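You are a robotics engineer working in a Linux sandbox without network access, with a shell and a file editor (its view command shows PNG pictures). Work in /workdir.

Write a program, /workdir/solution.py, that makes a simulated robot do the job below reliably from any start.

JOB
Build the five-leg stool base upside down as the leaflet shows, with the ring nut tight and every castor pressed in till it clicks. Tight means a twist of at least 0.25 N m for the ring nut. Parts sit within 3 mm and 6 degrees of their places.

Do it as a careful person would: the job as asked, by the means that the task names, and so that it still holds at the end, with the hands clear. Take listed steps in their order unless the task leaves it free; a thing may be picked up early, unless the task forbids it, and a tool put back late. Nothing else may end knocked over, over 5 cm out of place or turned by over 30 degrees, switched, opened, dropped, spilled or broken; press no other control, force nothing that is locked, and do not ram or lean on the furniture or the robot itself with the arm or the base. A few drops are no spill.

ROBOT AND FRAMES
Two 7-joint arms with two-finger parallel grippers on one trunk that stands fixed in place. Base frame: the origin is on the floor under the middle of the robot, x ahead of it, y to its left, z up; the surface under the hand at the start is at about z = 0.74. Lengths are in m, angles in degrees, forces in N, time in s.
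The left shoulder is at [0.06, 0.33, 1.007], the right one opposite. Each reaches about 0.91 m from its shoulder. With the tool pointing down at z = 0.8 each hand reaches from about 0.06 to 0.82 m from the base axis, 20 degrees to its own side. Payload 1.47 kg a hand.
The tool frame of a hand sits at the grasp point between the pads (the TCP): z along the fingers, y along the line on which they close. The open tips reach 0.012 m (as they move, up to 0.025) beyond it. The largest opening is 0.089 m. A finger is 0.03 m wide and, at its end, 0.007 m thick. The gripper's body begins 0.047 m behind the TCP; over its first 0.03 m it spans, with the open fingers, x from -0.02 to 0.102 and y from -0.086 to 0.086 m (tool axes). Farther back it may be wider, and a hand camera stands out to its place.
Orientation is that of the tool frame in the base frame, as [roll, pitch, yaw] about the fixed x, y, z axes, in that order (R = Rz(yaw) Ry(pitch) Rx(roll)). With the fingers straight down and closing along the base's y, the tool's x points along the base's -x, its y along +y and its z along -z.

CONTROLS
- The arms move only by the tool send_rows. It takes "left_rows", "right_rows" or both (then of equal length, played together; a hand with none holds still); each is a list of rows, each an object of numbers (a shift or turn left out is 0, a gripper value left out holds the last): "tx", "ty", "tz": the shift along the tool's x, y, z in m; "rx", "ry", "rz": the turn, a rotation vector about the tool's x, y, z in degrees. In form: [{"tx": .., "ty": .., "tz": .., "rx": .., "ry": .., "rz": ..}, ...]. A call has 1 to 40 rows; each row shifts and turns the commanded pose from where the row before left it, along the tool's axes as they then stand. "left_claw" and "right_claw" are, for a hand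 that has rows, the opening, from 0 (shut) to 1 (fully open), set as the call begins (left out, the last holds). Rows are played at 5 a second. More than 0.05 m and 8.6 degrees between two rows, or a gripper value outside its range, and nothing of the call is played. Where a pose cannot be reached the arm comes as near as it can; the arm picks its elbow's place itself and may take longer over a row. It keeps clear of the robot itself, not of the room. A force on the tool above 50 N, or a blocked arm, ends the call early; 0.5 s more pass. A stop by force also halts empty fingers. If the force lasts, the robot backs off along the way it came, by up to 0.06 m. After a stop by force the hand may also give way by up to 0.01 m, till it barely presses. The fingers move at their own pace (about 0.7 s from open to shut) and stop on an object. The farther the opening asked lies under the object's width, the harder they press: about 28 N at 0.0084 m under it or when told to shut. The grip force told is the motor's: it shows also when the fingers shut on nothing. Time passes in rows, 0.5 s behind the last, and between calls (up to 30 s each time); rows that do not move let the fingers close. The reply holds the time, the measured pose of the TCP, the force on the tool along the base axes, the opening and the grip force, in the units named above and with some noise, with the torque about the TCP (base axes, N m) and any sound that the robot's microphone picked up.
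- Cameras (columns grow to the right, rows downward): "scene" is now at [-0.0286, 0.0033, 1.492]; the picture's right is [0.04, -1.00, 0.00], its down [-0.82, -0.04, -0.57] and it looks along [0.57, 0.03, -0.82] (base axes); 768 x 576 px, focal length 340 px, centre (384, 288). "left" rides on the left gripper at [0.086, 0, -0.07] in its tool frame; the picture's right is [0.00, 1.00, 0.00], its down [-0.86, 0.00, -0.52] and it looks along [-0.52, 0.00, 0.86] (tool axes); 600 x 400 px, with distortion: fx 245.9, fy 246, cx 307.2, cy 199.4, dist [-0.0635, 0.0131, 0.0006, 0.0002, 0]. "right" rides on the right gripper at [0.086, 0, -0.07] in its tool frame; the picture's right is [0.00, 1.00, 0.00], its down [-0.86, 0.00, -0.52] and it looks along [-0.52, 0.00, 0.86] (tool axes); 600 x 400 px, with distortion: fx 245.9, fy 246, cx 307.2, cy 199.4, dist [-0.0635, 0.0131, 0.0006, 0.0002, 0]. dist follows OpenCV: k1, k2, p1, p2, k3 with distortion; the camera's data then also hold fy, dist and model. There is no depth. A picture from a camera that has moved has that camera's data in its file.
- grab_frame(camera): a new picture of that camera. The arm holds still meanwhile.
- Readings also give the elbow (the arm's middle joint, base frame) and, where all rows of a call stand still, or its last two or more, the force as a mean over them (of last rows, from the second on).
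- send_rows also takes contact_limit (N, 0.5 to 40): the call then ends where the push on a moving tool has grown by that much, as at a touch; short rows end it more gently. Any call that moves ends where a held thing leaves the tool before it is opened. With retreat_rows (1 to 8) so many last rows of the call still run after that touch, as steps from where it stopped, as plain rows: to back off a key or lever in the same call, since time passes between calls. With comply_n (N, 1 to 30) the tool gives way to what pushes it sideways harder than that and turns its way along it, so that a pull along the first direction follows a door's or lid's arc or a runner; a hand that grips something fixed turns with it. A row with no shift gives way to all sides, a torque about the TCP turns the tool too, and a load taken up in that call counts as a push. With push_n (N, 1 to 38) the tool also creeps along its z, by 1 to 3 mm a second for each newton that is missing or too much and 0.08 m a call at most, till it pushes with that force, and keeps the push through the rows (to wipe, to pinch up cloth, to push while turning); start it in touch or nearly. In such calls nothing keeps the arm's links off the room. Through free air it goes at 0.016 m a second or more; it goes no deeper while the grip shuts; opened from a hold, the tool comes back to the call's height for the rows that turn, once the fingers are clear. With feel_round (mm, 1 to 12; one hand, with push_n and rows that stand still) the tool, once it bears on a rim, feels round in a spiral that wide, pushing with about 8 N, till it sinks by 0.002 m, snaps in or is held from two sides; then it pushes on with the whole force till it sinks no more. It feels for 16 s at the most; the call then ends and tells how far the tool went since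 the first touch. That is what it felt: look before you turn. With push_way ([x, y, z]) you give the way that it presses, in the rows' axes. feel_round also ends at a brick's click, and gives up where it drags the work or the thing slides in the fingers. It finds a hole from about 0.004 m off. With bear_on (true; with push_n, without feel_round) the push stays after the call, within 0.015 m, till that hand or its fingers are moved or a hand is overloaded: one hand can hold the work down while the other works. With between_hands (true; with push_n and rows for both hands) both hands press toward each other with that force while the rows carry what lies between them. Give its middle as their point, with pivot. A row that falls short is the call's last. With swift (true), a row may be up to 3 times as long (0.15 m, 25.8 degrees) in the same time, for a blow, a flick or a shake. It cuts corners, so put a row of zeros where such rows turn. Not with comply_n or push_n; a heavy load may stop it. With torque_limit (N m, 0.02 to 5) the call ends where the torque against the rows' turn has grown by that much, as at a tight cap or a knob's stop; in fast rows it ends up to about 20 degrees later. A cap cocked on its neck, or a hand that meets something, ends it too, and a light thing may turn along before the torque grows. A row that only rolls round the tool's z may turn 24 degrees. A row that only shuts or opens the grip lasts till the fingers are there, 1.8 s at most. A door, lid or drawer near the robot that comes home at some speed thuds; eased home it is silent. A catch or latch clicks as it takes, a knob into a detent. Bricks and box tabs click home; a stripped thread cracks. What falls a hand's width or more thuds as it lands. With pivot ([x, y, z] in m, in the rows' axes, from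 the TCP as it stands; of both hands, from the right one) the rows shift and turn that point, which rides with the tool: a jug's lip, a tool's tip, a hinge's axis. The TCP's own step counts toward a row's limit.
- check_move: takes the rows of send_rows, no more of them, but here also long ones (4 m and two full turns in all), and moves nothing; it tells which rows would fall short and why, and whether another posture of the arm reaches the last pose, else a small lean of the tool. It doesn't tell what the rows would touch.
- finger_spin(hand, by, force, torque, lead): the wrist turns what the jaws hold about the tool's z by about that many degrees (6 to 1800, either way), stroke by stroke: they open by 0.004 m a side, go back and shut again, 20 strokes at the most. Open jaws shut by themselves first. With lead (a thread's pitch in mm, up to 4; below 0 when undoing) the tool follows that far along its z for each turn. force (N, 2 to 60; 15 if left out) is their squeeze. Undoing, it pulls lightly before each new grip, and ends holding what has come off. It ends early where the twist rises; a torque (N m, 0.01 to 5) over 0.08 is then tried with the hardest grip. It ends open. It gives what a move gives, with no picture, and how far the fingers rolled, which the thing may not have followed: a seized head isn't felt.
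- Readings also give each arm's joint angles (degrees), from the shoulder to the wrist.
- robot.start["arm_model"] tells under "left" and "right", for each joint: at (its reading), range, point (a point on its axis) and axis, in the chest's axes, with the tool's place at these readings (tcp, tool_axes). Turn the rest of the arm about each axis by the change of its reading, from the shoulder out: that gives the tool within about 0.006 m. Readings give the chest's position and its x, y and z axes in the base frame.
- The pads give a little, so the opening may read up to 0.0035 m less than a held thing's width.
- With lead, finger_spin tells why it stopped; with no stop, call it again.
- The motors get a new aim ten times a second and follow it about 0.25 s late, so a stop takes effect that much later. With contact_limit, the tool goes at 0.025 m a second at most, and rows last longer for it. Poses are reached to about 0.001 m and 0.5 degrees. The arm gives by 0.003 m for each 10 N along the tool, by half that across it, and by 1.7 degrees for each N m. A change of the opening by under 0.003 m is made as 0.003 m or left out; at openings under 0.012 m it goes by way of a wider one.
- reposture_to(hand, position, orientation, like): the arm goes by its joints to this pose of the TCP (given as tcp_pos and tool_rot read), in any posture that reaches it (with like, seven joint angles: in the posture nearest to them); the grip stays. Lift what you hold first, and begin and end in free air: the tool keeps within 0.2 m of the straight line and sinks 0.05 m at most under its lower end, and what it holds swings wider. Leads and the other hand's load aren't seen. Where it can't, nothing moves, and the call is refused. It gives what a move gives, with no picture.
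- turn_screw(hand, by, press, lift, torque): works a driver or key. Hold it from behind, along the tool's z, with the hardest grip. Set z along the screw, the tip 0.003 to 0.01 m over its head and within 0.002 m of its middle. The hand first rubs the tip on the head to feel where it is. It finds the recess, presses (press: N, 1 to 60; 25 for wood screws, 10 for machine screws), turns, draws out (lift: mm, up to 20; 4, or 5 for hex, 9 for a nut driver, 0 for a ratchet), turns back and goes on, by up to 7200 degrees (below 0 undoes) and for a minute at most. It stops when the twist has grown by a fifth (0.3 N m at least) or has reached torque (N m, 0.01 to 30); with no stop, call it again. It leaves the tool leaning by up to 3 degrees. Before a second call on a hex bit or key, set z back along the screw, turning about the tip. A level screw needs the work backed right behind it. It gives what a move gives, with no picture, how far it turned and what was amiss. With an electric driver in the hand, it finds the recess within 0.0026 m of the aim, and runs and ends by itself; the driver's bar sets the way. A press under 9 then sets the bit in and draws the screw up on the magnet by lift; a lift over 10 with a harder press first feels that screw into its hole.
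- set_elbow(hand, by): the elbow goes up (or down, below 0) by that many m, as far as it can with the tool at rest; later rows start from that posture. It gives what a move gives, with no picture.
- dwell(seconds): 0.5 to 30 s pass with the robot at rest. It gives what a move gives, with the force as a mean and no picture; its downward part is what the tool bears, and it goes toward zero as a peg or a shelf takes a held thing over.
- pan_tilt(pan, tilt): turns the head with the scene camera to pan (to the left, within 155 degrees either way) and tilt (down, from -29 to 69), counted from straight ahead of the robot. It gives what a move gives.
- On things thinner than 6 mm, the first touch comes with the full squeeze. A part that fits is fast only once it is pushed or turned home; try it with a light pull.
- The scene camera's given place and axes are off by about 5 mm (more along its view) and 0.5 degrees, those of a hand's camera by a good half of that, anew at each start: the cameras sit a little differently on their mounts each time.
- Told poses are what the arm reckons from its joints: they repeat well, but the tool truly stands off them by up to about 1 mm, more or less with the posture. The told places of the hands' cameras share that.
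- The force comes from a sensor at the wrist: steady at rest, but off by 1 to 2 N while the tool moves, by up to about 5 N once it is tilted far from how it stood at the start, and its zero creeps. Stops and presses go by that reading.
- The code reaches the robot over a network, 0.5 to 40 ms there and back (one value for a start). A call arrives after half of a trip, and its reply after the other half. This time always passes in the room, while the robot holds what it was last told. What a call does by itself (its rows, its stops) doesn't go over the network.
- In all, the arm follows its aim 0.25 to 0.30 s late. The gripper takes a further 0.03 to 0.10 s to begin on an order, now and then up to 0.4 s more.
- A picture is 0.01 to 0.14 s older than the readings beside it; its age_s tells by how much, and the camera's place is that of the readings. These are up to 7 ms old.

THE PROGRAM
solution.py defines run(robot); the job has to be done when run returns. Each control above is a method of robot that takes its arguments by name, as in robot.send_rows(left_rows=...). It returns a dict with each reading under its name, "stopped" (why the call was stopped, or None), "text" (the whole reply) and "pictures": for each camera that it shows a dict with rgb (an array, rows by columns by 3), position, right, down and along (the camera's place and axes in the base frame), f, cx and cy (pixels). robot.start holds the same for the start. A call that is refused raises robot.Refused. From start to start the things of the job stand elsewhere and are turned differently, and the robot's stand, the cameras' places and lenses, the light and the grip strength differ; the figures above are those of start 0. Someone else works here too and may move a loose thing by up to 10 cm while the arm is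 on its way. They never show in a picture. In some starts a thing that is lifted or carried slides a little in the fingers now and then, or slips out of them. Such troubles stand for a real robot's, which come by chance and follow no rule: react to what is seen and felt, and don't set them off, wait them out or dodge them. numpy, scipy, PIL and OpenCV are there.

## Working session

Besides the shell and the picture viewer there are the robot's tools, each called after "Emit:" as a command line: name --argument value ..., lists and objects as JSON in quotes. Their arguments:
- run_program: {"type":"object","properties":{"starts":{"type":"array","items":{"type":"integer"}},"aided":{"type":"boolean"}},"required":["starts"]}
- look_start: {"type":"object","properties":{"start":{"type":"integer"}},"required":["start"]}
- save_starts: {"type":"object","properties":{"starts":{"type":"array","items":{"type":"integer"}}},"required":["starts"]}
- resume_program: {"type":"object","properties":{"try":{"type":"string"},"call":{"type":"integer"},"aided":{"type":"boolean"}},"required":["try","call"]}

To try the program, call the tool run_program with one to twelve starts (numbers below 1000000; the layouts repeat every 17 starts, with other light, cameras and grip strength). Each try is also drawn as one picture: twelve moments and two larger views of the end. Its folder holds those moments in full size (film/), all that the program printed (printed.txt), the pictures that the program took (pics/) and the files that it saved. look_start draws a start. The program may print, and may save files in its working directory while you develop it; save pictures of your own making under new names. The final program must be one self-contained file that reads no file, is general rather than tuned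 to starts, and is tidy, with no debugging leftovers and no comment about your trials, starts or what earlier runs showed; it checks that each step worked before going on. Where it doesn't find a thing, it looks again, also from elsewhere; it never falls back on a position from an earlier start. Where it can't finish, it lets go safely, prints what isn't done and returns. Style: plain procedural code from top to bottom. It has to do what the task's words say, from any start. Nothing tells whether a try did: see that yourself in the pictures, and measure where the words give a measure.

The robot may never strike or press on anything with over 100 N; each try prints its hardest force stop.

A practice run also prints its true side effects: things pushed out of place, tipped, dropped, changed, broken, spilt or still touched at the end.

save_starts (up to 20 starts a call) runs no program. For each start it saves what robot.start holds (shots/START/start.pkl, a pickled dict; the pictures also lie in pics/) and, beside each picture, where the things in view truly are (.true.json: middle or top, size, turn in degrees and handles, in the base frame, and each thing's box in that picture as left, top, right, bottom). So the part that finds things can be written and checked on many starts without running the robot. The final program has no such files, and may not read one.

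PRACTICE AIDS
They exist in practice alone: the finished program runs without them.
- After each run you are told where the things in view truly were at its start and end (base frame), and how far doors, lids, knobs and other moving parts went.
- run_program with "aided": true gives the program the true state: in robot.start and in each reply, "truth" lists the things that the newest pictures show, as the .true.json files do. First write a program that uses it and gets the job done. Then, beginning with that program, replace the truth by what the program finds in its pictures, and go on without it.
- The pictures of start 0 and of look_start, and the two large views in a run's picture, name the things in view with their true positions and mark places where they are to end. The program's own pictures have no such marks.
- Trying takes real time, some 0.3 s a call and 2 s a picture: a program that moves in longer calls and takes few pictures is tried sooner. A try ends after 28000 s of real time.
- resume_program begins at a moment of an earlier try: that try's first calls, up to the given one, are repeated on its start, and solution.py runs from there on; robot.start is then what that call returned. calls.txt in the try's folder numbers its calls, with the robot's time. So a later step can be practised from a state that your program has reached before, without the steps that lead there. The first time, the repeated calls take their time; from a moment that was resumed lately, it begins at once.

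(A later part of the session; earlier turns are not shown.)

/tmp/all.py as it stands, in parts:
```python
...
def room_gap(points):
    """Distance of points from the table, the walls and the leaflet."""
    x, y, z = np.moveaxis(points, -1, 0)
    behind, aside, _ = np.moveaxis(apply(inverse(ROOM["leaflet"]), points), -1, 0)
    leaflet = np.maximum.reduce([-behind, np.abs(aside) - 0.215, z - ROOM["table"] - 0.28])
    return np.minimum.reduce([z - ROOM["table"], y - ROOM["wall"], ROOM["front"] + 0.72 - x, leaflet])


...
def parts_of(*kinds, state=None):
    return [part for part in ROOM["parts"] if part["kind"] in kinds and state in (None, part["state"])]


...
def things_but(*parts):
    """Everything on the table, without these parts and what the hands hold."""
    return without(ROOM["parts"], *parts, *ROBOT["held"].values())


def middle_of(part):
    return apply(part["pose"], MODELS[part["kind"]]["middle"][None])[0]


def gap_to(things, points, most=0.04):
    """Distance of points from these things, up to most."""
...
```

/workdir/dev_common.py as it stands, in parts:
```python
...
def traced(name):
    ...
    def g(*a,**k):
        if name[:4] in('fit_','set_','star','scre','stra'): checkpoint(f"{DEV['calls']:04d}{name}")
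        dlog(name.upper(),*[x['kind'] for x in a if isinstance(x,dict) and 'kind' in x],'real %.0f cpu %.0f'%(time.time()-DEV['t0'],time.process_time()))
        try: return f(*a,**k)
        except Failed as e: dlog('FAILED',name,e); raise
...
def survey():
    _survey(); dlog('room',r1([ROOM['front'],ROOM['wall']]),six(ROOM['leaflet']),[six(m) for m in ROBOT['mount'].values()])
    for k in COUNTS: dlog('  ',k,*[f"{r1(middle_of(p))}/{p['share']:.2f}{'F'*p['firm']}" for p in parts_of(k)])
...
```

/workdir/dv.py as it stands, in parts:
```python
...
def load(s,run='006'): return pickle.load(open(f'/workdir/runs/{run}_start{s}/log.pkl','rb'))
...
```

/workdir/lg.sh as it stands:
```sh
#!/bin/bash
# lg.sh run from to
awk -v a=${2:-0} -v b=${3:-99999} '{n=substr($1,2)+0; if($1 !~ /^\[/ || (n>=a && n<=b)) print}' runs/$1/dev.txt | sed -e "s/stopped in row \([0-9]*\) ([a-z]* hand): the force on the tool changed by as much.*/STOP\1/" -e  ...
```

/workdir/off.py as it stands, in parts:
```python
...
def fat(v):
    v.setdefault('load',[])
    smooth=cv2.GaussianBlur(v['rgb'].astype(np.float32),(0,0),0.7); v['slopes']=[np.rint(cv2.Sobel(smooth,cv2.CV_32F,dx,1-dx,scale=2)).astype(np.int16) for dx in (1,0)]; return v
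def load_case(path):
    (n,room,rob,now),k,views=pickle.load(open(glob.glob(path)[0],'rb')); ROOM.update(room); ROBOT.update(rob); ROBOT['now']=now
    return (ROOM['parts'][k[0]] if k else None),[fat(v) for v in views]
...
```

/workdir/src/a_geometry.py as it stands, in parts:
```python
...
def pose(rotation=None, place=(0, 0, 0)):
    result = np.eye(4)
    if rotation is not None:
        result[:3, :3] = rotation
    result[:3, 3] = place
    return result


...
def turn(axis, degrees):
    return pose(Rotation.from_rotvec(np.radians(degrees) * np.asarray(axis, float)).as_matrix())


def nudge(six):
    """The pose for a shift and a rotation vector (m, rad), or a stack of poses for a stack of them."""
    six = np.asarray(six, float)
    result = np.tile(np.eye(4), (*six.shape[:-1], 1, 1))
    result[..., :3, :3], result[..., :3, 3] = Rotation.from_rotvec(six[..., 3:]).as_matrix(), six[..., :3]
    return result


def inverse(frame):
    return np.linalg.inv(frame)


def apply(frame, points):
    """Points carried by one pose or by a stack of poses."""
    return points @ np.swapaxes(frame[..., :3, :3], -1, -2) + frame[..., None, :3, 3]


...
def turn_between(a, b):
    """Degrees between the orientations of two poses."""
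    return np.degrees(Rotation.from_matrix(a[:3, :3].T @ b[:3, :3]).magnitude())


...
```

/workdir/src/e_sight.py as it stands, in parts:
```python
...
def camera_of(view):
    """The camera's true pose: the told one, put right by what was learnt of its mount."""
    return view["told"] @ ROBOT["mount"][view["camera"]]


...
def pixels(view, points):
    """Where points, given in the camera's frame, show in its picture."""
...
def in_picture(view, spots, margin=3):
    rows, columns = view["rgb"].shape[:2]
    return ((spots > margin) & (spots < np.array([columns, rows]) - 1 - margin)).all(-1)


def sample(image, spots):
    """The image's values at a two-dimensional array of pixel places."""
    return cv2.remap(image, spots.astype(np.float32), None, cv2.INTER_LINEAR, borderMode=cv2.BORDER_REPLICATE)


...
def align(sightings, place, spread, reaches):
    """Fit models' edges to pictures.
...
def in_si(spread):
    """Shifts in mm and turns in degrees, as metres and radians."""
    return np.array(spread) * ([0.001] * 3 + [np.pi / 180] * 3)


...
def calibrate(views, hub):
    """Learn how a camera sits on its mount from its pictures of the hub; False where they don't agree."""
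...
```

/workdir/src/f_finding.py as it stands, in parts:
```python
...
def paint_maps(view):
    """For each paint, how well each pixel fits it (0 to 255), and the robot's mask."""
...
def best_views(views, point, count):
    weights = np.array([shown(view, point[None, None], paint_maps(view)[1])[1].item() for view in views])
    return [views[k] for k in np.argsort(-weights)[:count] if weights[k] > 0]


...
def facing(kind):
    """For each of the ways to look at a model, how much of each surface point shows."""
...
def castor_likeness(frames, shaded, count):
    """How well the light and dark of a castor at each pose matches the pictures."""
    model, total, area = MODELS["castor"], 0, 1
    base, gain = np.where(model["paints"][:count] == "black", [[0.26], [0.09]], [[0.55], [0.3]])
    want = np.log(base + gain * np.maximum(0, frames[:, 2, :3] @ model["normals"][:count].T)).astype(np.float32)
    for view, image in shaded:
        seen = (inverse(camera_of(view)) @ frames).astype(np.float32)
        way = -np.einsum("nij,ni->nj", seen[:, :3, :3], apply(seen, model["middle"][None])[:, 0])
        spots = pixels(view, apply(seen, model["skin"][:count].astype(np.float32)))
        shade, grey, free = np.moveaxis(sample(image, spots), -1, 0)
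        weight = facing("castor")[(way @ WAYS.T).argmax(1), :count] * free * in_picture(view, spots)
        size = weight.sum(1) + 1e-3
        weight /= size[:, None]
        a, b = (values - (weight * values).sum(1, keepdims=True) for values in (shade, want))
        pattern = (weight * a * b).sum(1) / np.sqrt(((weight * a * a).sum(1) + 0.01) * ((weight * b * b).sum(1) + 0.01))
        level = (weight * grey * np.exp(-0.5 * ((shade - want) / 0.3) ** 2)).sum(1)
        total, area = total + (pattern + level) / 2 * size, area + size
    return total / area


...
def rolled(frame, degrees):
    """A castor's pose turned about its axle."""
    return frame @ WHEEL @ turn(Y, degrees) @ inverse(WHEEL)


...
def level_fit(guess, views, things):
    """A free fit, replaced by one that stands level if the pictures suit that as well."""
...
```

View /workdir/v/a.png

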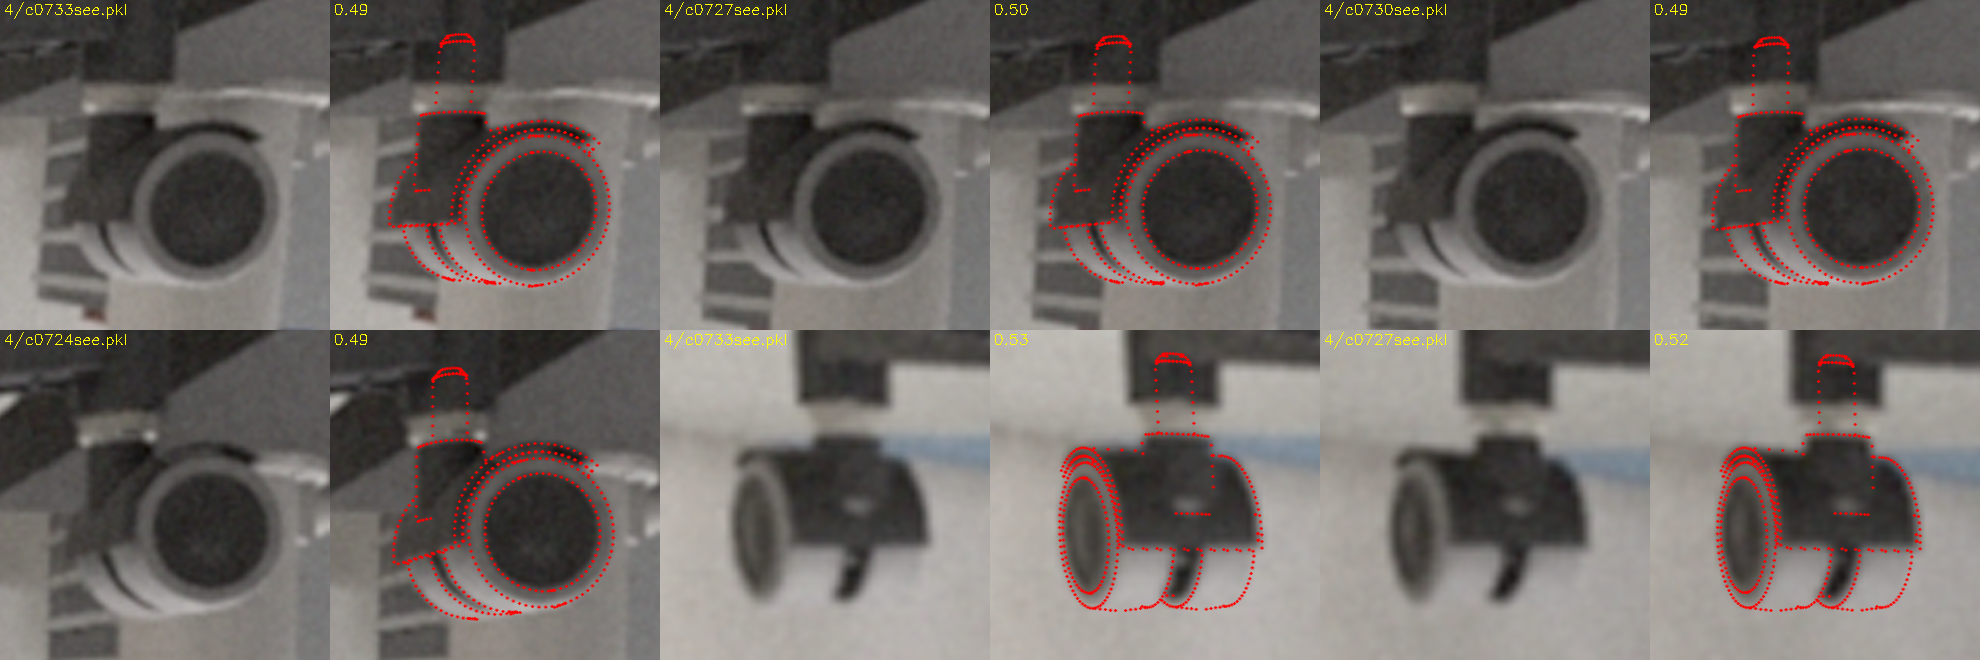

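```bash
cd /workdir; export OMP_NUM_THREADS=1; cat > t16.py <<'E'
exec(open('off.py').read())
# store the castor cases: wheel pose, views, things
out=[]
for s in map(int,sys.argv[1:]):
    hub,views=load_case(f'runs/01[89]_start{s+17}/c*survey.pkl')
    ok=[calibrate([v for v in views[-8:] if v['camera']==h],hub) for h in HANDS]
    hub['pose']=level_fit(hub,views[-8:],[])['pose']; calibrate([v for v in views if v['camera']=='scene'],hub)
    room,parts=pickle.load(open(f'v/found{s}.pkl','rb')); ROOM.update(room); ROOM['parts']=parts
    idx=[[k for k,v in enumerate(views) if any(v is w for w in best_views(views,middle_of(c),5))] for c in parts_of('castor')]
    keep=sorted({k for i in idx for k in i})
    pickle.dump((dict(ROOM),{k:ROBOT[k] for k in('mount','arm')},{k:{a:b for a,b in views[k].items() if a not in('slopes','paints')} for k in keep},idx),open(f'v/cast{s}.pkl','wb'))
E
(python t16.py 0 1 2 3 4 5 6 7 8 &) ; python t16.py 9 10 11 12 13 14 15 16; sleep 10
cat > t17.py <<'E'
exec(open('off.py').read())
def blackness(frames,views):
    model=MODELS['castor']; pick=model['paints'][:300]=='black'; total=0
    for view in views:
        maps,mask=paint_maps(view); seen=(inverse(camera_of(view))@frames).astype(np.float32)
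        way=-np.einsum("nij,ni->nj",seen[:,:3,:3],apply(seen,model['middle'][None])[:,0])
        spots=pixels(view,apply(seen,model['skin'][:300].astype(np.float32)))
        w=facing('castor')[(way@WAYS.T).argmax(1)]*pick*(sample(mask,spots)==0)*in_picture(view,spots)
        total=total+(w*(sample(maps,spots)[...,0]/127.5-1)).sum(1)
    return total
def edges(frame,views,things):
    cams=np.array([inverse(camera_of(v)) for v in views]); mid=pose(None,apply(frame,WHEEL[None,:3,3])[0])
    x,b,d=align([(v,'castor',things) for v in views],lambda x:cams@mid@nudge(x)@inverse(mid)@frame,in_si((.5,.5,.5,2,2,2)),(2.5,))
    return b.sum(),d.sum()
res=[]
for s in map(int,sys.argv[1:]):
    room,rob,views,idx=pickle.load(open(f'v/cast{s}.pkl','rb')); ROOM.update(room); ROBOT.update(rob); [fat(v) for v in views.values()]
    for n,(c,i) in enumerate(zip(parts_of('castor'),idx)):
        if c['firm'] and n>0 : continue
        vs=[views[k] for k in i]; th=things_but(c); t=time.process_time()
        frames=np.array([rolled(f,d) for f in (c['pose'],c['pose']@WHEEL@turn(Z,180)@inverse(WHEEL)) for d in range(0,360,10)])
        skin=apply(frames,MODELS['castor']['skin'][:600]); gap=np.minimum(room_gap(skin),gap_to(th,skin,.01)).min(1)
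        B=blackness(frames,vs); E=np.array([edges(f,vs,th) for f in frames])
        res.append((s,n,c['firm'],gap,B,E)); S=E[:,0]-.3*E[:,1]
        def top(v): 
            k=v.argmax(); far=[j for j in range(72) if turn_between(frames[j],frames[k])>25]; j=far[v[far].argmax()]; return '%2d:%.0f>%2d:%.0f(g%.0f)'%(k,v[k],j,v[j],1000*gap[j])
        print(s,n,'F'*c['firm'],c['pose'][2,:3].round(1),'gap0 %.0f'%(1000*gap[0]),'B',top(B),'E',top(S),'cpu %.0f'%(time.process_time()-t),flush=True)
pickle.dump(res,open(f'v/res{sys.argv[1]}.pkl','wb'))
E
(python t17.py 0 1 2 3 4 5 6 7 8 > m1.txt &) ; python t17.py 9 10 11 12 13 14 15 16 > m2.txt; sleep 25; cat m1.txt m2.txt
```

```text
0 0 F [0.6 0.  0.8] gap0 -11 B 35:51>69:46(g-5) E 69:460>33:437(g-11) cpu 5
0 4  [ 0.7 -0.  -0.7] gap0 0 B 35:61> 2:48(g-2) E  0:239>62:209(g-16) cpu 5
1 0  [-0.2 -0.   1. ] gap0 -1 B  1:57>63:46(g-1) E  0:502>33:451(g-7) cpu 5
2 0 F [-0.  0.  1.] gap0 -1 B  0:47>64:46(g-1) E  0:419>66:400(g-13) cpu 5
2 2  [-0.8  0.  -0.5] gap0 -1 B 66:54> 6:45(g-1) E  0:384>68:238(g-1) cpu 6
2 3  [-0.2  0.   1. ] gap0 -1 B  0:51>65:41(g-3) E  0:350>33:275(g-15) cpu 5
2 4  [ 0.   1.  -0.3] gap0 1 B  0:124>38:104(g1) E  0:348>66:201(g1) cpu 5
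3 0 F [-0. -0.  1.] gap0 -1 B  0:52>64:50(g-1) E  0:494>66:456(g-13) cpu 5
3 2  [-0.  1. -0.] gap0 -2 B 66:108> 0:105(g-2) E  0:336>67:227(g-2) cpu 5
3 4  [ 0.8  0.  -0.6] gap0 -0 B  0:92>66:81(g-1) E  0:293>61:235(g-27) cpu 5
4 0 F [0.6 0.  0.8] gap0 -11 B 34:46>69:41(g-5) E 69:438>33:421(g-11) cpu 5
4 2  [-0.2  0.   1. ] gap0 -1 B  2:44>67:42(g-6) E  0:381>68:342(g-7) cpu 5
4 3  [-0.  1.  0.] gap0 1 B 64:101> 0:97(g1) E  0:301>68:188(g1) cpu 5
4 4  [-0. -1.  0.] gap0 -9 B  7:70> 4:69(g-5) E 61:169> 0:152(g-9) cpu 5
5 0 F [-0.  0.  1.] gap0 -1 B 65:62> 0:58(g-1) E  0:392>66:346(g-11) cpu 5
5 3  [0. 1. 0.] gap0 -3 B 64:78> 1:77(g-3) E  0:326>68:309(g-5) cpu 4
5 4  [-0.2 -0.9 -0.4] gap0 -1 B  5:129>64:122(g-1) E 68:402> 0:279(g-1) cpu 5
6 0 F [-0. -0.  1.] gap0 -1 B 67:50>35:48(g-11) E  0:401>67:378(g-11) cpu 5
6 4  [-0.1 -0.   1. ] gap0 -3 B  1:37>67:28(g-5) E  0:359>68:331(g-5) cpu 5
7 0 F [-0.  0.  1.] gap0 -1 B 35:43>66:42(g-13) E  0:385>67:358(g-11) cpu 5
7 3  [0.4 0.9 0. ] gap0 -1 B 40:81>29:78(g1) E  0:326>68:238(g-1) cpu 5
7 4  [ 0.  1. -0.] gap0 1 B 67:68>64:63(g1) E  0:258>69:183(g1) cpu 6
8 0  [ 0.3  0.9 -0.3] gap0 1 B 38:82>41:81(g-1) E  0:396>65:273(g1) cpu 5
8 1  [0. 1. 0.] gap0 -1 B 64:92>67:87(g-5) E  0:391>68:327(g-5) cpu 5
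8 2  [-0. -0.  1.] gap0 -1 B 66:45>35:43(g-5) E  0:403>66:391(g-5) cpu 5
8 3  [ 0.2 -0.   1. ] gap0 -9 B  2:30>67:29(g-15) E  2:326>67:306(g-15) cpu 4
9 0  [ 0.  1. -0.] gap0 1 B  0:110>67:103(g1) E  0:426>66:326(g1) cpu 5
9 3  [-0.1 -0.   1. ] gap0 1 B 66:39>34:36(g-5) E  0:356>68:334(g-5) cpu 4
10 0 F [ 0.6 -0.   0.8] gap0 -11 B 34:48>69:44(g-5) E 69:490>33:469(g-11) cpu 5
10 2  [-0.2  0.   1. ] gap0 -1 B 66:43>63:40(g-1) E  0:430>67:374(g-5) cpu 4
10 3  [ 0.  1. -0.] gap0 1 B 67:97>64:96(g1) E  0:325>68:262(g1) cpu 4
11 0 F [-0.  0.  1.] gap0 -1 B 67:47> 0:45(g-1) E  0:475>66:458(g-13) cpu 5
11 2  [ 0.  1. -0.] gap0 -1 B  0:112>64:104(g-9) E  0:332>66:264(g-5) cpu 5
11 4  [0.3 0.  0.9] gap0 -15 B 70:62>29:60(g-1) E 71:307>68:255(g-13) cpu 6
12 0 F [-0. -0.  1.] gap0 -1 B  0:49>65:44(g-7) E  0:525>66:506(g-13) cpu 5
12 1  [-0.  1. -0.] gap0 1 B  0:77>65:76(g-1) E  0:435>68:295(g1) cpu 5
12 2  [-0.2 -0.   1. ] gap0 -1 B 35:38> 3:37(g-1) E  0:523>68:487(g-9) cpu 5
12 3  [ 1.  0. -0.] gap0 1 B  0:87>65:78(g-19) E  0:491>65:412(g-19) cpu 4
12 4  [ 0.5 -0.   0.9] gap0 -7 B 71:51>32:43(g-5) E 70:499>34:411(g-7) cpu 5
13 0  [0. 1. 0.] gap0 1 B 66:89>69:81(g-1) E  0:459>68:358(g1) cpu 5
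13 1  [-0.  1.  0.] gap0 1 B 63:69> 0:66(g1) E  0:500>68:380(g1) cpu 5
14 0 F [0.6 0.  0.8] gap0 -11 B 34:43>68:42(g-3) E 69:376>34:358(g-13) cpu 5
14 3  [ 0.5  0.  -0.8] gap0 -10 B 35:99>64:87(g-22) E  0:336>66:259(g-19) cpu 5
14 4  [ 0.2  0.9 -0.3] gap0 1 B 35:95>66:80(g1) E  0:347>66:259(g1) cpu 5
15 0 F [ 0.6 -0.   0.8] gap0 -11 B 33:45>67:44(g-13) E 69:466>34:447(g-7) cpu 5
15 4  [-0.3  0.9  0.2] gap0 1 B 64:80> 0:75(g1) E  0:398>68:331(g1) cpu 5
16 0 F [0.6 0.  0.8] gap0 -11 B 34:46>68:45(g-3) E 70:441>34:401(g-7) cpu 5
16 2  [-0.3  0.9  0.4] gap0 1 B 63:79> 0:75(g1) E  0:368>67:302(g1) cpu 5
16 3  [-0.1 -0.   1. ] gap0 -1 B  0:50>65:49(g-3) E  1:375>66:357(g-5) cpu 5
16 4  [-0.3  0.   1. ] gap0 -1 B 34:39>67:36(g-7) E 35:325>68:308(g-9) cpu 4
```

```bash
cd /workdir; ./lg.sh 020_start34 583 770 120 | grep -E "castor|line_up|lowered|put|heard|stool" | grep -v -E "FIT_|HUNT" | cut -c1-100; echo; ./lg.sh 020_start37 600 800 140 | grep -v -E "see hub|FIND_STOOL|see leg|FIT_|HUNT|gripped" | tail -n +3 | cut -c1-110
```

```text
583 grip right castor [471.6 -425.8 755.9] [0 0 1] fit cost 1.0 lean 28 w 48
587 see castor True [.65] [.3 .3 0 0 0 0]
593 line_up leg [658 187.7 763.7] lean 30 cost .0
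595 held castor [.56] .56 [1.5 .3 .4 -.7 1.2 -.7] w 48.2
605 held castor [.52] .52 [.7 .2 .5 -.8 1 -.5] w 48.2
607 lowered [.2 .8 2.5]
608 right {cl: 30} F [-10.3 -10.2 27.4] w 47.9 z 831.2 Tz .05 heard: snap
610 grip right castor [554.9 -427.4 754.4] [0 0 1] fit cost .8 lean 13 w 48
614 see castor True [.62] [.3 1.2 0 0 0 -1.4]
620 line_up leg [395.1 275.6 763.5] lean 15 cost .0
622 held castor [.53] .53 [1.4 1.4 -2.2 -.9 -.4 -.3] w 47.9
625 held castor [.53] .53 [1.2 1.1 -2.4 -1 -.4 -.2] w 47.9
628 held castor [.53] .53 [1.3 1.2 -2.7 -1 -.6 -.2] w 47.9
631 held castor [.54] .54 [1.4 1.3 -2.5 -1.1 -.4 -.1] w 47.9
635 lowered [-.4 1.9 2.8]
636 right {cl: 30} F [-5.5 -10.7 30.4] w 47.9 z 826.0 Tz -.1 heard: snap
638 grip right castor [639.2 -427.2 755.5] [0 0 1] fit cost .5 lean 3 w 48
642 see castor True [.66] [.2 1.3 0 0 0 -.9]
648 line_up leg [651.3 -88 763.9] lean 0 cost .0
650 held castor [.5] .5 [-.4 .4 -.7 -1.5 -.5 .3] w 48.2
653 held castor [.5] .5 [-3.5 .3 -1.9 -1.3 -3.1 .3] w 48.2
656 held castor [.49] .49 [-2.2 .7 -1.6 -1.6 -1.9 .1] w 48.2
659 held castor [.48] .48 [-1 .6 -1.1 -1.5 -1.1 .3] w 48.2
662 lowered [.6 .1 1.7]
663 right {cl: 30} F [-2.6 -.3 2.6] w 48.2 z 833.3 Tz .0 heard: snap | STOP13
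665 grip right castor [386.4 -427.1 754.6] [0 0 1] fit cost .5 lean 3 w 48
669 see castor True [.64] [1 .2 0 0 0 -.1]
675 line_up leg [229.5 54.7 763.6] lean 0 cost .0
677 held castor [.5] .5 [.1 1.3 -1.8 -1 -.5 .2] w 47.9
680 held castor [.48] .48 [.2 1.6 -2.2 -.9 -.3 .3] w 47.9
682 lowered [-1.1 1.2 2.6]
683 right {cl: 30} F [-.1 0 1.6] w 47.9 z 832.8 Tz .04 heard: snap | STOP10
685 grip right castor [358.5 -563.8 785] [.8 0 -.6] fetch cost 2.4 lean 15 w 72
689 see castor True [.5] [1.6 1.1 2.2 -2.3 2.1 .4]
695 put [501.2 -93.6 787.6] [.8 0 -.6] lean 17 cost 18.2 
697 held castor [.49] .49 [-.8 -.8 -1.2 1.3 -.1 0] w 70.6
710 found castor .49 [.5 1.7 -5.2 -5.3 -2.6 -.2] None
710 grip right castor [501.7 -91.9 782.4] [.8 0 -.5] carry cost 1.5 lean 63 w 48
714 see castor True [.58] [-.6 .2 -3.7 -2.8 -1.9 .4]
722 line_up leg [387.9 -170.6 763.8] lean 60 cost 4.2
724 held castor [.42] .42 [2.6 .5 -3.4 -.3 4.2 .2] w 47.9
727 held castor [.42] .44 [-1 .4 -.7 -.6 1.5 .1] w 47.9
730 held castor [.41] .48 [4.7 .8 -6.2 -.5 8 .2] w 47.9
733 held castor [.44] .44 [-.9 -.2 1.2 -.2 -1.1 -.1] w 47.9
736 lowered [.4 .7 2.7]
738 SWIVEL castor
738 grip right castor [387.9 -169.5 765.3] [0 0 1] fit cost .0 lean 0 w 48
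743 see castor True [.59] [.9 .4 0 0 0 -.5]
748 right {cl: 30} F [-1.1 -.4 1.8] w 47.9 z 833.9 Tz -.02 heard: snap | STOP9
763 stool [.7 -.1 .3 0 -.4] [.53 .62 .47 .45 .44 .52 .54]

606 see castor True [.54] [.3 -.5 0 0 0 .4]
608 right {cl: 5} F [-.3 -.1 -.3] w 60.4 z 824.8 Tz .03 
612 put [577 -194 746.9] [-.8 0 .6] lean 37 cost 5.3 
614 held castor [.48] .48 [1.2 .6 -.7 0 1 .3] w 48.0
616 right {cl: 3} F [-.8 -.2 -.8] w 48.0 z 779.7 Tz .08 STOP11
627 found castor .46 [.1 -.2 -2.1 -.3 -.6 .2] None
627 grip left castor [577.1 -194.1 744.7] [-.8 0 .6] fit cost .2 lean 37 w 48
632 see castor True [.55] [1 .7 .6 .4 .7 .2]
634 left {cl: 5} F [.7 -.4 -1.2] w 60.0 z 779.7 Tz -.08 
638 REFUSED reposture_to it found no way there; nothing moved
640 line_up leg [770.1 161.8 763.7] lean 15 cost .0
642 held castor [.54] .54 [-1.4 .3 -.3 -.1 0 .1] w 48.0
645 held castor [.53] .53 [-1.6 .4 .2 -.1 -.4 .3] w 48.0
645 offset [.1 -.1 59.5]
647 left {cl: 5 cn: 2} F [0 .7 2.1] w 48.0 z 834.8 Tz .0 
647 lowered [-.1 .5 1.7]
648 left {cl: 30} F [-.7 .8 3.2] w 48.0 z 833.0 Tz .04 heard: snap | STOP15
650 grip right castor [653.9 -427.6 755.7] [0 0 1] fit cost .5 lean 28 w 48
655 see castor True [.56] [-.2 -.5 0 0 0 .6]
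657 right {cl: 5} F [-1.1 0 -.4] w 59.2 z 824.0 Tz .03 
661 line_up leg [521.2 287.9 763.7] lean 30 cost .0
663 held castor [.5] .5 [.4 .7 -1.4 .1 1.4 .2] w 48.0
666 held castor [.52] .52 [.1 .3 -1.4 .4 1.4 .3] w 48.0
666 offset [0 -.3 59.5]
668 right {cl: 5 cn: 2} F [-1.8 -1.1 1.8] w 48.0 z 833.8 Tz -.04 
668 lowered [.7 -.3 2.2]
669 right {cl: 30} F [-1.4 -1.7 .3] w 48.0 z 831.0 Tz .0 heard: snap | STOP17
671 grip right castor [486.3 -427.7 755.4] [.6 0 .8] fit cost .8 lean 53 w 48
672 grip right castor [486.3 -427.7 755.4] [.6 0 .8] fit cost .8 lean 53 w 48
673 grip right castor [486.3 -427.7 755.4] [.6 0 .8] fit cost .0 lean 38 w 48
678 see castor True [.57] [-.4 .5 0 0 0 -.3]
680 right {cl: 5} F [-.9 .3 -.5] w 59.2 z 819.1 Tz .06 
684 line_up leg [725.5 -111.4 763.6] lean 0 cost 5.4
686 held castor [.39] .47 [-30.9 -.9 -1.1 -.4 -31.2 .1] w 48.0
689 held castor [.49] .49 [.7 .3 .5 -.2 .3 -.1] w 48.0
692 held castor [.5] .5 [.8 .1 .2 -.4 .2 -.3] w 48.0
695 held castor [.5] .5 [.7 -.1 .2 -.3 .2 -.2] w 48.0
696 offset [-4.7 2 59.9]
698 right {cl: 5 cn: 2} F [-.8 .9 -.9] w 48.0 z 839.0 Tz -.03 STOP9
699 right {push_n: 8 feel_round: 4 push_way: [-.53 .01 .85]} F [.5 -.6 6.2] w 48.0 z 837.1 Tz -.05 the right t
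700 right {cl: 7 cn: 2} F [.3 -.1 6.3] w 48.0 z 837.0 Tz -.06 
701 right {push_n: 8 feel_round: 4 push_way: [-.53 0 .85]} F [-.7 .3 6.8] w 48.0 z 836.9 Tz -.05 the right too
702 right {cl: 7 cn: 2} F [-.7 .4 6.6] w 48.0 z 836.9 Tz -.04 
702 lowered [-.7 1.3 6.5]
702 FAILED fit_castor the castor did not go in
702 RECOVER castor
703 right {cl: 15} F [-.7 .6 -1.7] w 48.0 z 867.0 Tz -.01 
714 put [564.7 -128.2 740] [0 0 1] lean 31 cost 3.0 
716 held castor [.52] .52 [1 0 .8 -.2 .2 0] w 48.0
718 right {cl: 3} F [-1.4 .1 0] w 48.0 z 795.5 Tz -.01 
730 found castor .49 [.5 11.6 44.6 93.2 -121.2 78.3] False
730 grip right castor [565.2 -116.6 784.5] [.8 0 -.6] carry cost 1.5 lean 65 w 48
734 see castor True [.53] [.1 1 -5.4 -3.8 -2.7 -.3]
736 right {cl: 5} F [-1.1 .7 -.3] w 59.2 z 770.2 Tz -.04 STOP3
736 FAILED fit_castor the right hand met something
736 RECOVER castor
758 found castor .5 [-.3 -.3 4.6 3.9 1.2 .3] None
758 LOOK_AGAIN
794 POSTURE off by 10 right [30.8 3.8 0 113.8 -.4 42.4 1.1] [20.6 4.1 10.5 113.4 -1.7 42.8 2.1]
798 grip right castor [564.9 -115.9 783.7] [.8 0 -.6] carry cost 1.5 lean 64 w 48
```

```bash
cd /workdir; ./lg.sh 020_start37 798 912 150 | grep -v -E "see hub|FIND_STOOL|see leg|FIT_|HUNT" | cut -c1-130; echo =====;  ./lg.sh 020_start38 620 900 150 | awk '/FIT_CASTOR/{f=1} f' | grep -v -E "see hub|FIND_STOOL|see leg|FIT_|HUNT|gripped True|held" | cut -c1-110 | head -60
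```

```text
798 grip right castor [564.9 -115.9 783.7] [.8 0 -.6] carry cost 1.5 lean 64 w 48
802 see castor True [.55] [1.1 .8 -4.5 -3.4 -1.6 -1.1]
804 right {cl: 5} F [-1.1 .6 -.9] w 60.0 z 773.2 Tz -.07 STOP2
804 FAILED fit_castor the right hand met something
804 RECOVER castor
826 found castor .5 [-1.1 -.8 4.5 3.3 1.5 1] None
826 grip right castor [564.9 -115.9 783.6] [.8 0 -.6] carry cost 1.5 lean 64 w 48
830 see castor True [.55] [.5 .3 -4.7 -3.8 -1.5 -.5]
832 right {cl: 5} F [-1 .4 -.9] w 60.0 z 770.8 Tz -.05 STOP3
832 FAILED fit_castor the right hand met something
832 RECOVER castor
854 found castor .49 [-.2 0 4.2 3.4 1.6 .3] None
854 grip right castor [565.1 -115.6 783.2] [.8 0 -.6] carry cost 1.0 lean 4 w 48
858 see castor True [.59] [-.1 .2 -1 -1.8 0 .3]
860 right {cl: 5} F [-1.2 .1 -.6] w 60.0 z 773.0 Tz .04 
861 gripped True w 48.0
864 put [410.6 -286.8 799.6] [.8 0 -.6] lean 9 cost 18.5 
866 held castor [.47] .47 [-.2 -.9 -.4 -.3 -.8 .2] w 48.0
868 right {cl: 3} F [-1.9 .4 -.9] w 48.0 z 785.6 Tz .07 STOP10
879 found castor .48 [-3.8 -3.2 -6 3.2 -4.5 0] None
879 grip right castor [406.8 -290 793.6] [.8 0 -.6] carry cost 1.5 lean 64 w 48
880 gripped False w 59.2
880 grip right castor [406.8 -290 793.6] [.8 0 -.6] carry cost 1.5 lean 64 w 48
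881 gripped False w 59.2
881 grip right castor [406.8 -290 793.6] [.8 0 -.6] carry cost 1.5 lean 64 w 48
882 gripped False w 59.2
882 grip right castor [406.8 -290 793.6] [.8 0 -.6] carry cost 1.5 lean 64 w 48
883 gripped False w 59.2
883 grip right castor [406.8 -290 793.6] [.8 0 -.6] carry cost 1.0 lean 4 w 48
887 see castor True [.54] [0 .3 .8 -.3 -1 -.1]
889 right {cl: 5} F [-.7 .1 -.8] w 59.2 z 785.1 Tz .05 
890 gripped True w 48.0
893 put [410.6 -286.8 799.6] [.8 0 -.6] lean 9 cost 18.5 
895 held castor [.47] .47 [-.3 -.7 -.7 0 -.3 0] w 48.0
897 right {cl: 3} F [-1.4 .1 -.4] w 48.0 z 785.8 Tz .06 STOP10
908 found castor .47 [-3.8 -2.5 -6 3.5 -4.6 .2] None
908 grip right castor [406.8 -289.3 793.7] [.8 0 -.5] carry cost 1.5 lean 63 w 48
909 gripped False w 59.2
909 grip right castor [406.8 -289.3 793.7] [.8 0 -.5] carry cost 1.5 lean 63 w 48
910 gripped False w 59.2
910 grip right castor [406.8 -289.3 793.7] [.8 0 -.5] carry cost 1.5 lean 63 w 48
911 gripped False w 59.2
911 grip right castor [406.8 -289.3 793.7] [.8 0 -.5] carry cost 1.5 lean 63 w 48
912 gripped False w 59.2
912 FAILED fit_castor the castor cannot be brought to its place
912 RECOVER castor
=====
735 grip left castor [414 -122.4 825.6] [-.2 0 -1] carry cost 1.5 lean 56 w 48
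740 see castor True [.5] [-2.8 2.5 3.9 -.9 -1.6 .6]
742 left {cl: 5} F [-.4 -.5 .4] w 60.0 z 775.0 Tz .11 
746 REFUSED reposture_to it found no way there; nothing moved
747 REFUSED reposture_to it found no way there; nothing moved
750 put [383.8 -33.6 787.6] [.8 0 -.6] lean 6 cost 18.7 
754 left {cl: 3} F [-.4 -.5 .5] w 47.9 z 774.8 Tz .02 STOP10
766 found castor .53 [1.4 -1.1 -7.7 -4.8 3.1 -.3] None
766 grip left castor [385.2 -34.7 779.9] [.8 0 -.5] carry cost 1.5 lean 63 w 48
768 gripped False w 59.2
768 grip left castor [385.2 -34.7 779.9] [.8 0 -.5] carry cost 1.5 lean 63 w 48
769 gripped False w 59.2
769 grip left castor [385.2 -34.7 779.9] [.8 0 -.5] carry cost 1.5 lean 63 w 48
770 gripped False w 59.2
770 grip left castor [385.2 -34.7 779.9] [.8 0 -.5] carry cost 1.0 lean 3 w 48
774 see castor True [.49] [1.6 1 -2.8 -3.8 1.5 -.6]
776 left {cl: 5} F [-.1 -.8 1.7] w 59.2 z 772.1 Tz .02 
780 put [383.8 -33.6 787.6] [.8 0 -.6] lean 9 cost 18.7 
784 left {cl: 3} F [-.4 -1.2 1] w 47.9 z 772.8 Tz .0 STOP11
796 found castor .53 [2.4 4.5 -7.5 -5 2.9 0] None
796 grip left castor [386.2 -29 780.1] [.8 0 -.5] carry cost 1.5 lean 63 w 48
798 gripped False w 59.2
798 grip left castor [386.2 -29 780.1] [.8 0 -.5] carry cost 1.5 lean 63 w 48
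799 gripped False w 59.2
799 grip left castor [386.2 -29 780.1] [.8 0 -.5] carry cost 1.5 lean 63 w 48
800 gripped False w 59.2
800 grip left castor [386.2 -29 780.1] [.8 0 -.5] carry cost 1.5 lean 63 w 48
801 gripped False w 59.2
801 grip left castor [386.2 -29 780.1] [.8 0 -.5] carry cost 1.0 lean 3 w 48
805 see castor True [.51] [.9 1.3 -3.3 -3.4 1.9 0]
807 left {cl: 5} F [-.2 -1.2 1.1] w 59.2 z 771.3 Tz .01 
811 put [383.8 -33.6 787.6] [.8 0 -.6] lean 9 cost 18.7 
815 left {cl: 3} F [.4 -1.2 1.4] w 47.9 z 771.5 Tz .02 STOP10
827 found castor .54 [1.7 2.3 -7.8 -5.2 3.1 0] None
827 FAILED fit_castor the castor cannot be brought to its place
827 RECOVER castor
847 found castor .53 [-.2 -.1 0 .1 -.2 .2] None
847 LOOK_AGAIN
887 grip left castor [385.3 -31.3 779.8] [.8 0 -.5] carry cost 1.5 lean 63 w 48
888 gripped False w 59.2
888 grip left castor [385.3 -31.3 779.8] [.8 0 -.5] carry cost 1.5 lean 63 w 48
889 gripped False w 59.2
889 grip left castor [385.3 -31.3 779.8] [.8 0 -.5] carry cost 1.5 lean 63 w 48
890 gripped False w 59.2
890 grip left castor [385.3 -31.3 779.8] [.8 0 -.5] carry cost 1.0 lean 3 w 48
894 see castor True [.49] [.6 .9 .9 -.7 .6 0]
896 left {cl: 5} F [-.4 -1 1.1] w 59.2 z 772.2 Tz .02 
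900 put [383.8 -33.6 787.6] [.8 0 -.6] lean 9 cost 18.7 
```

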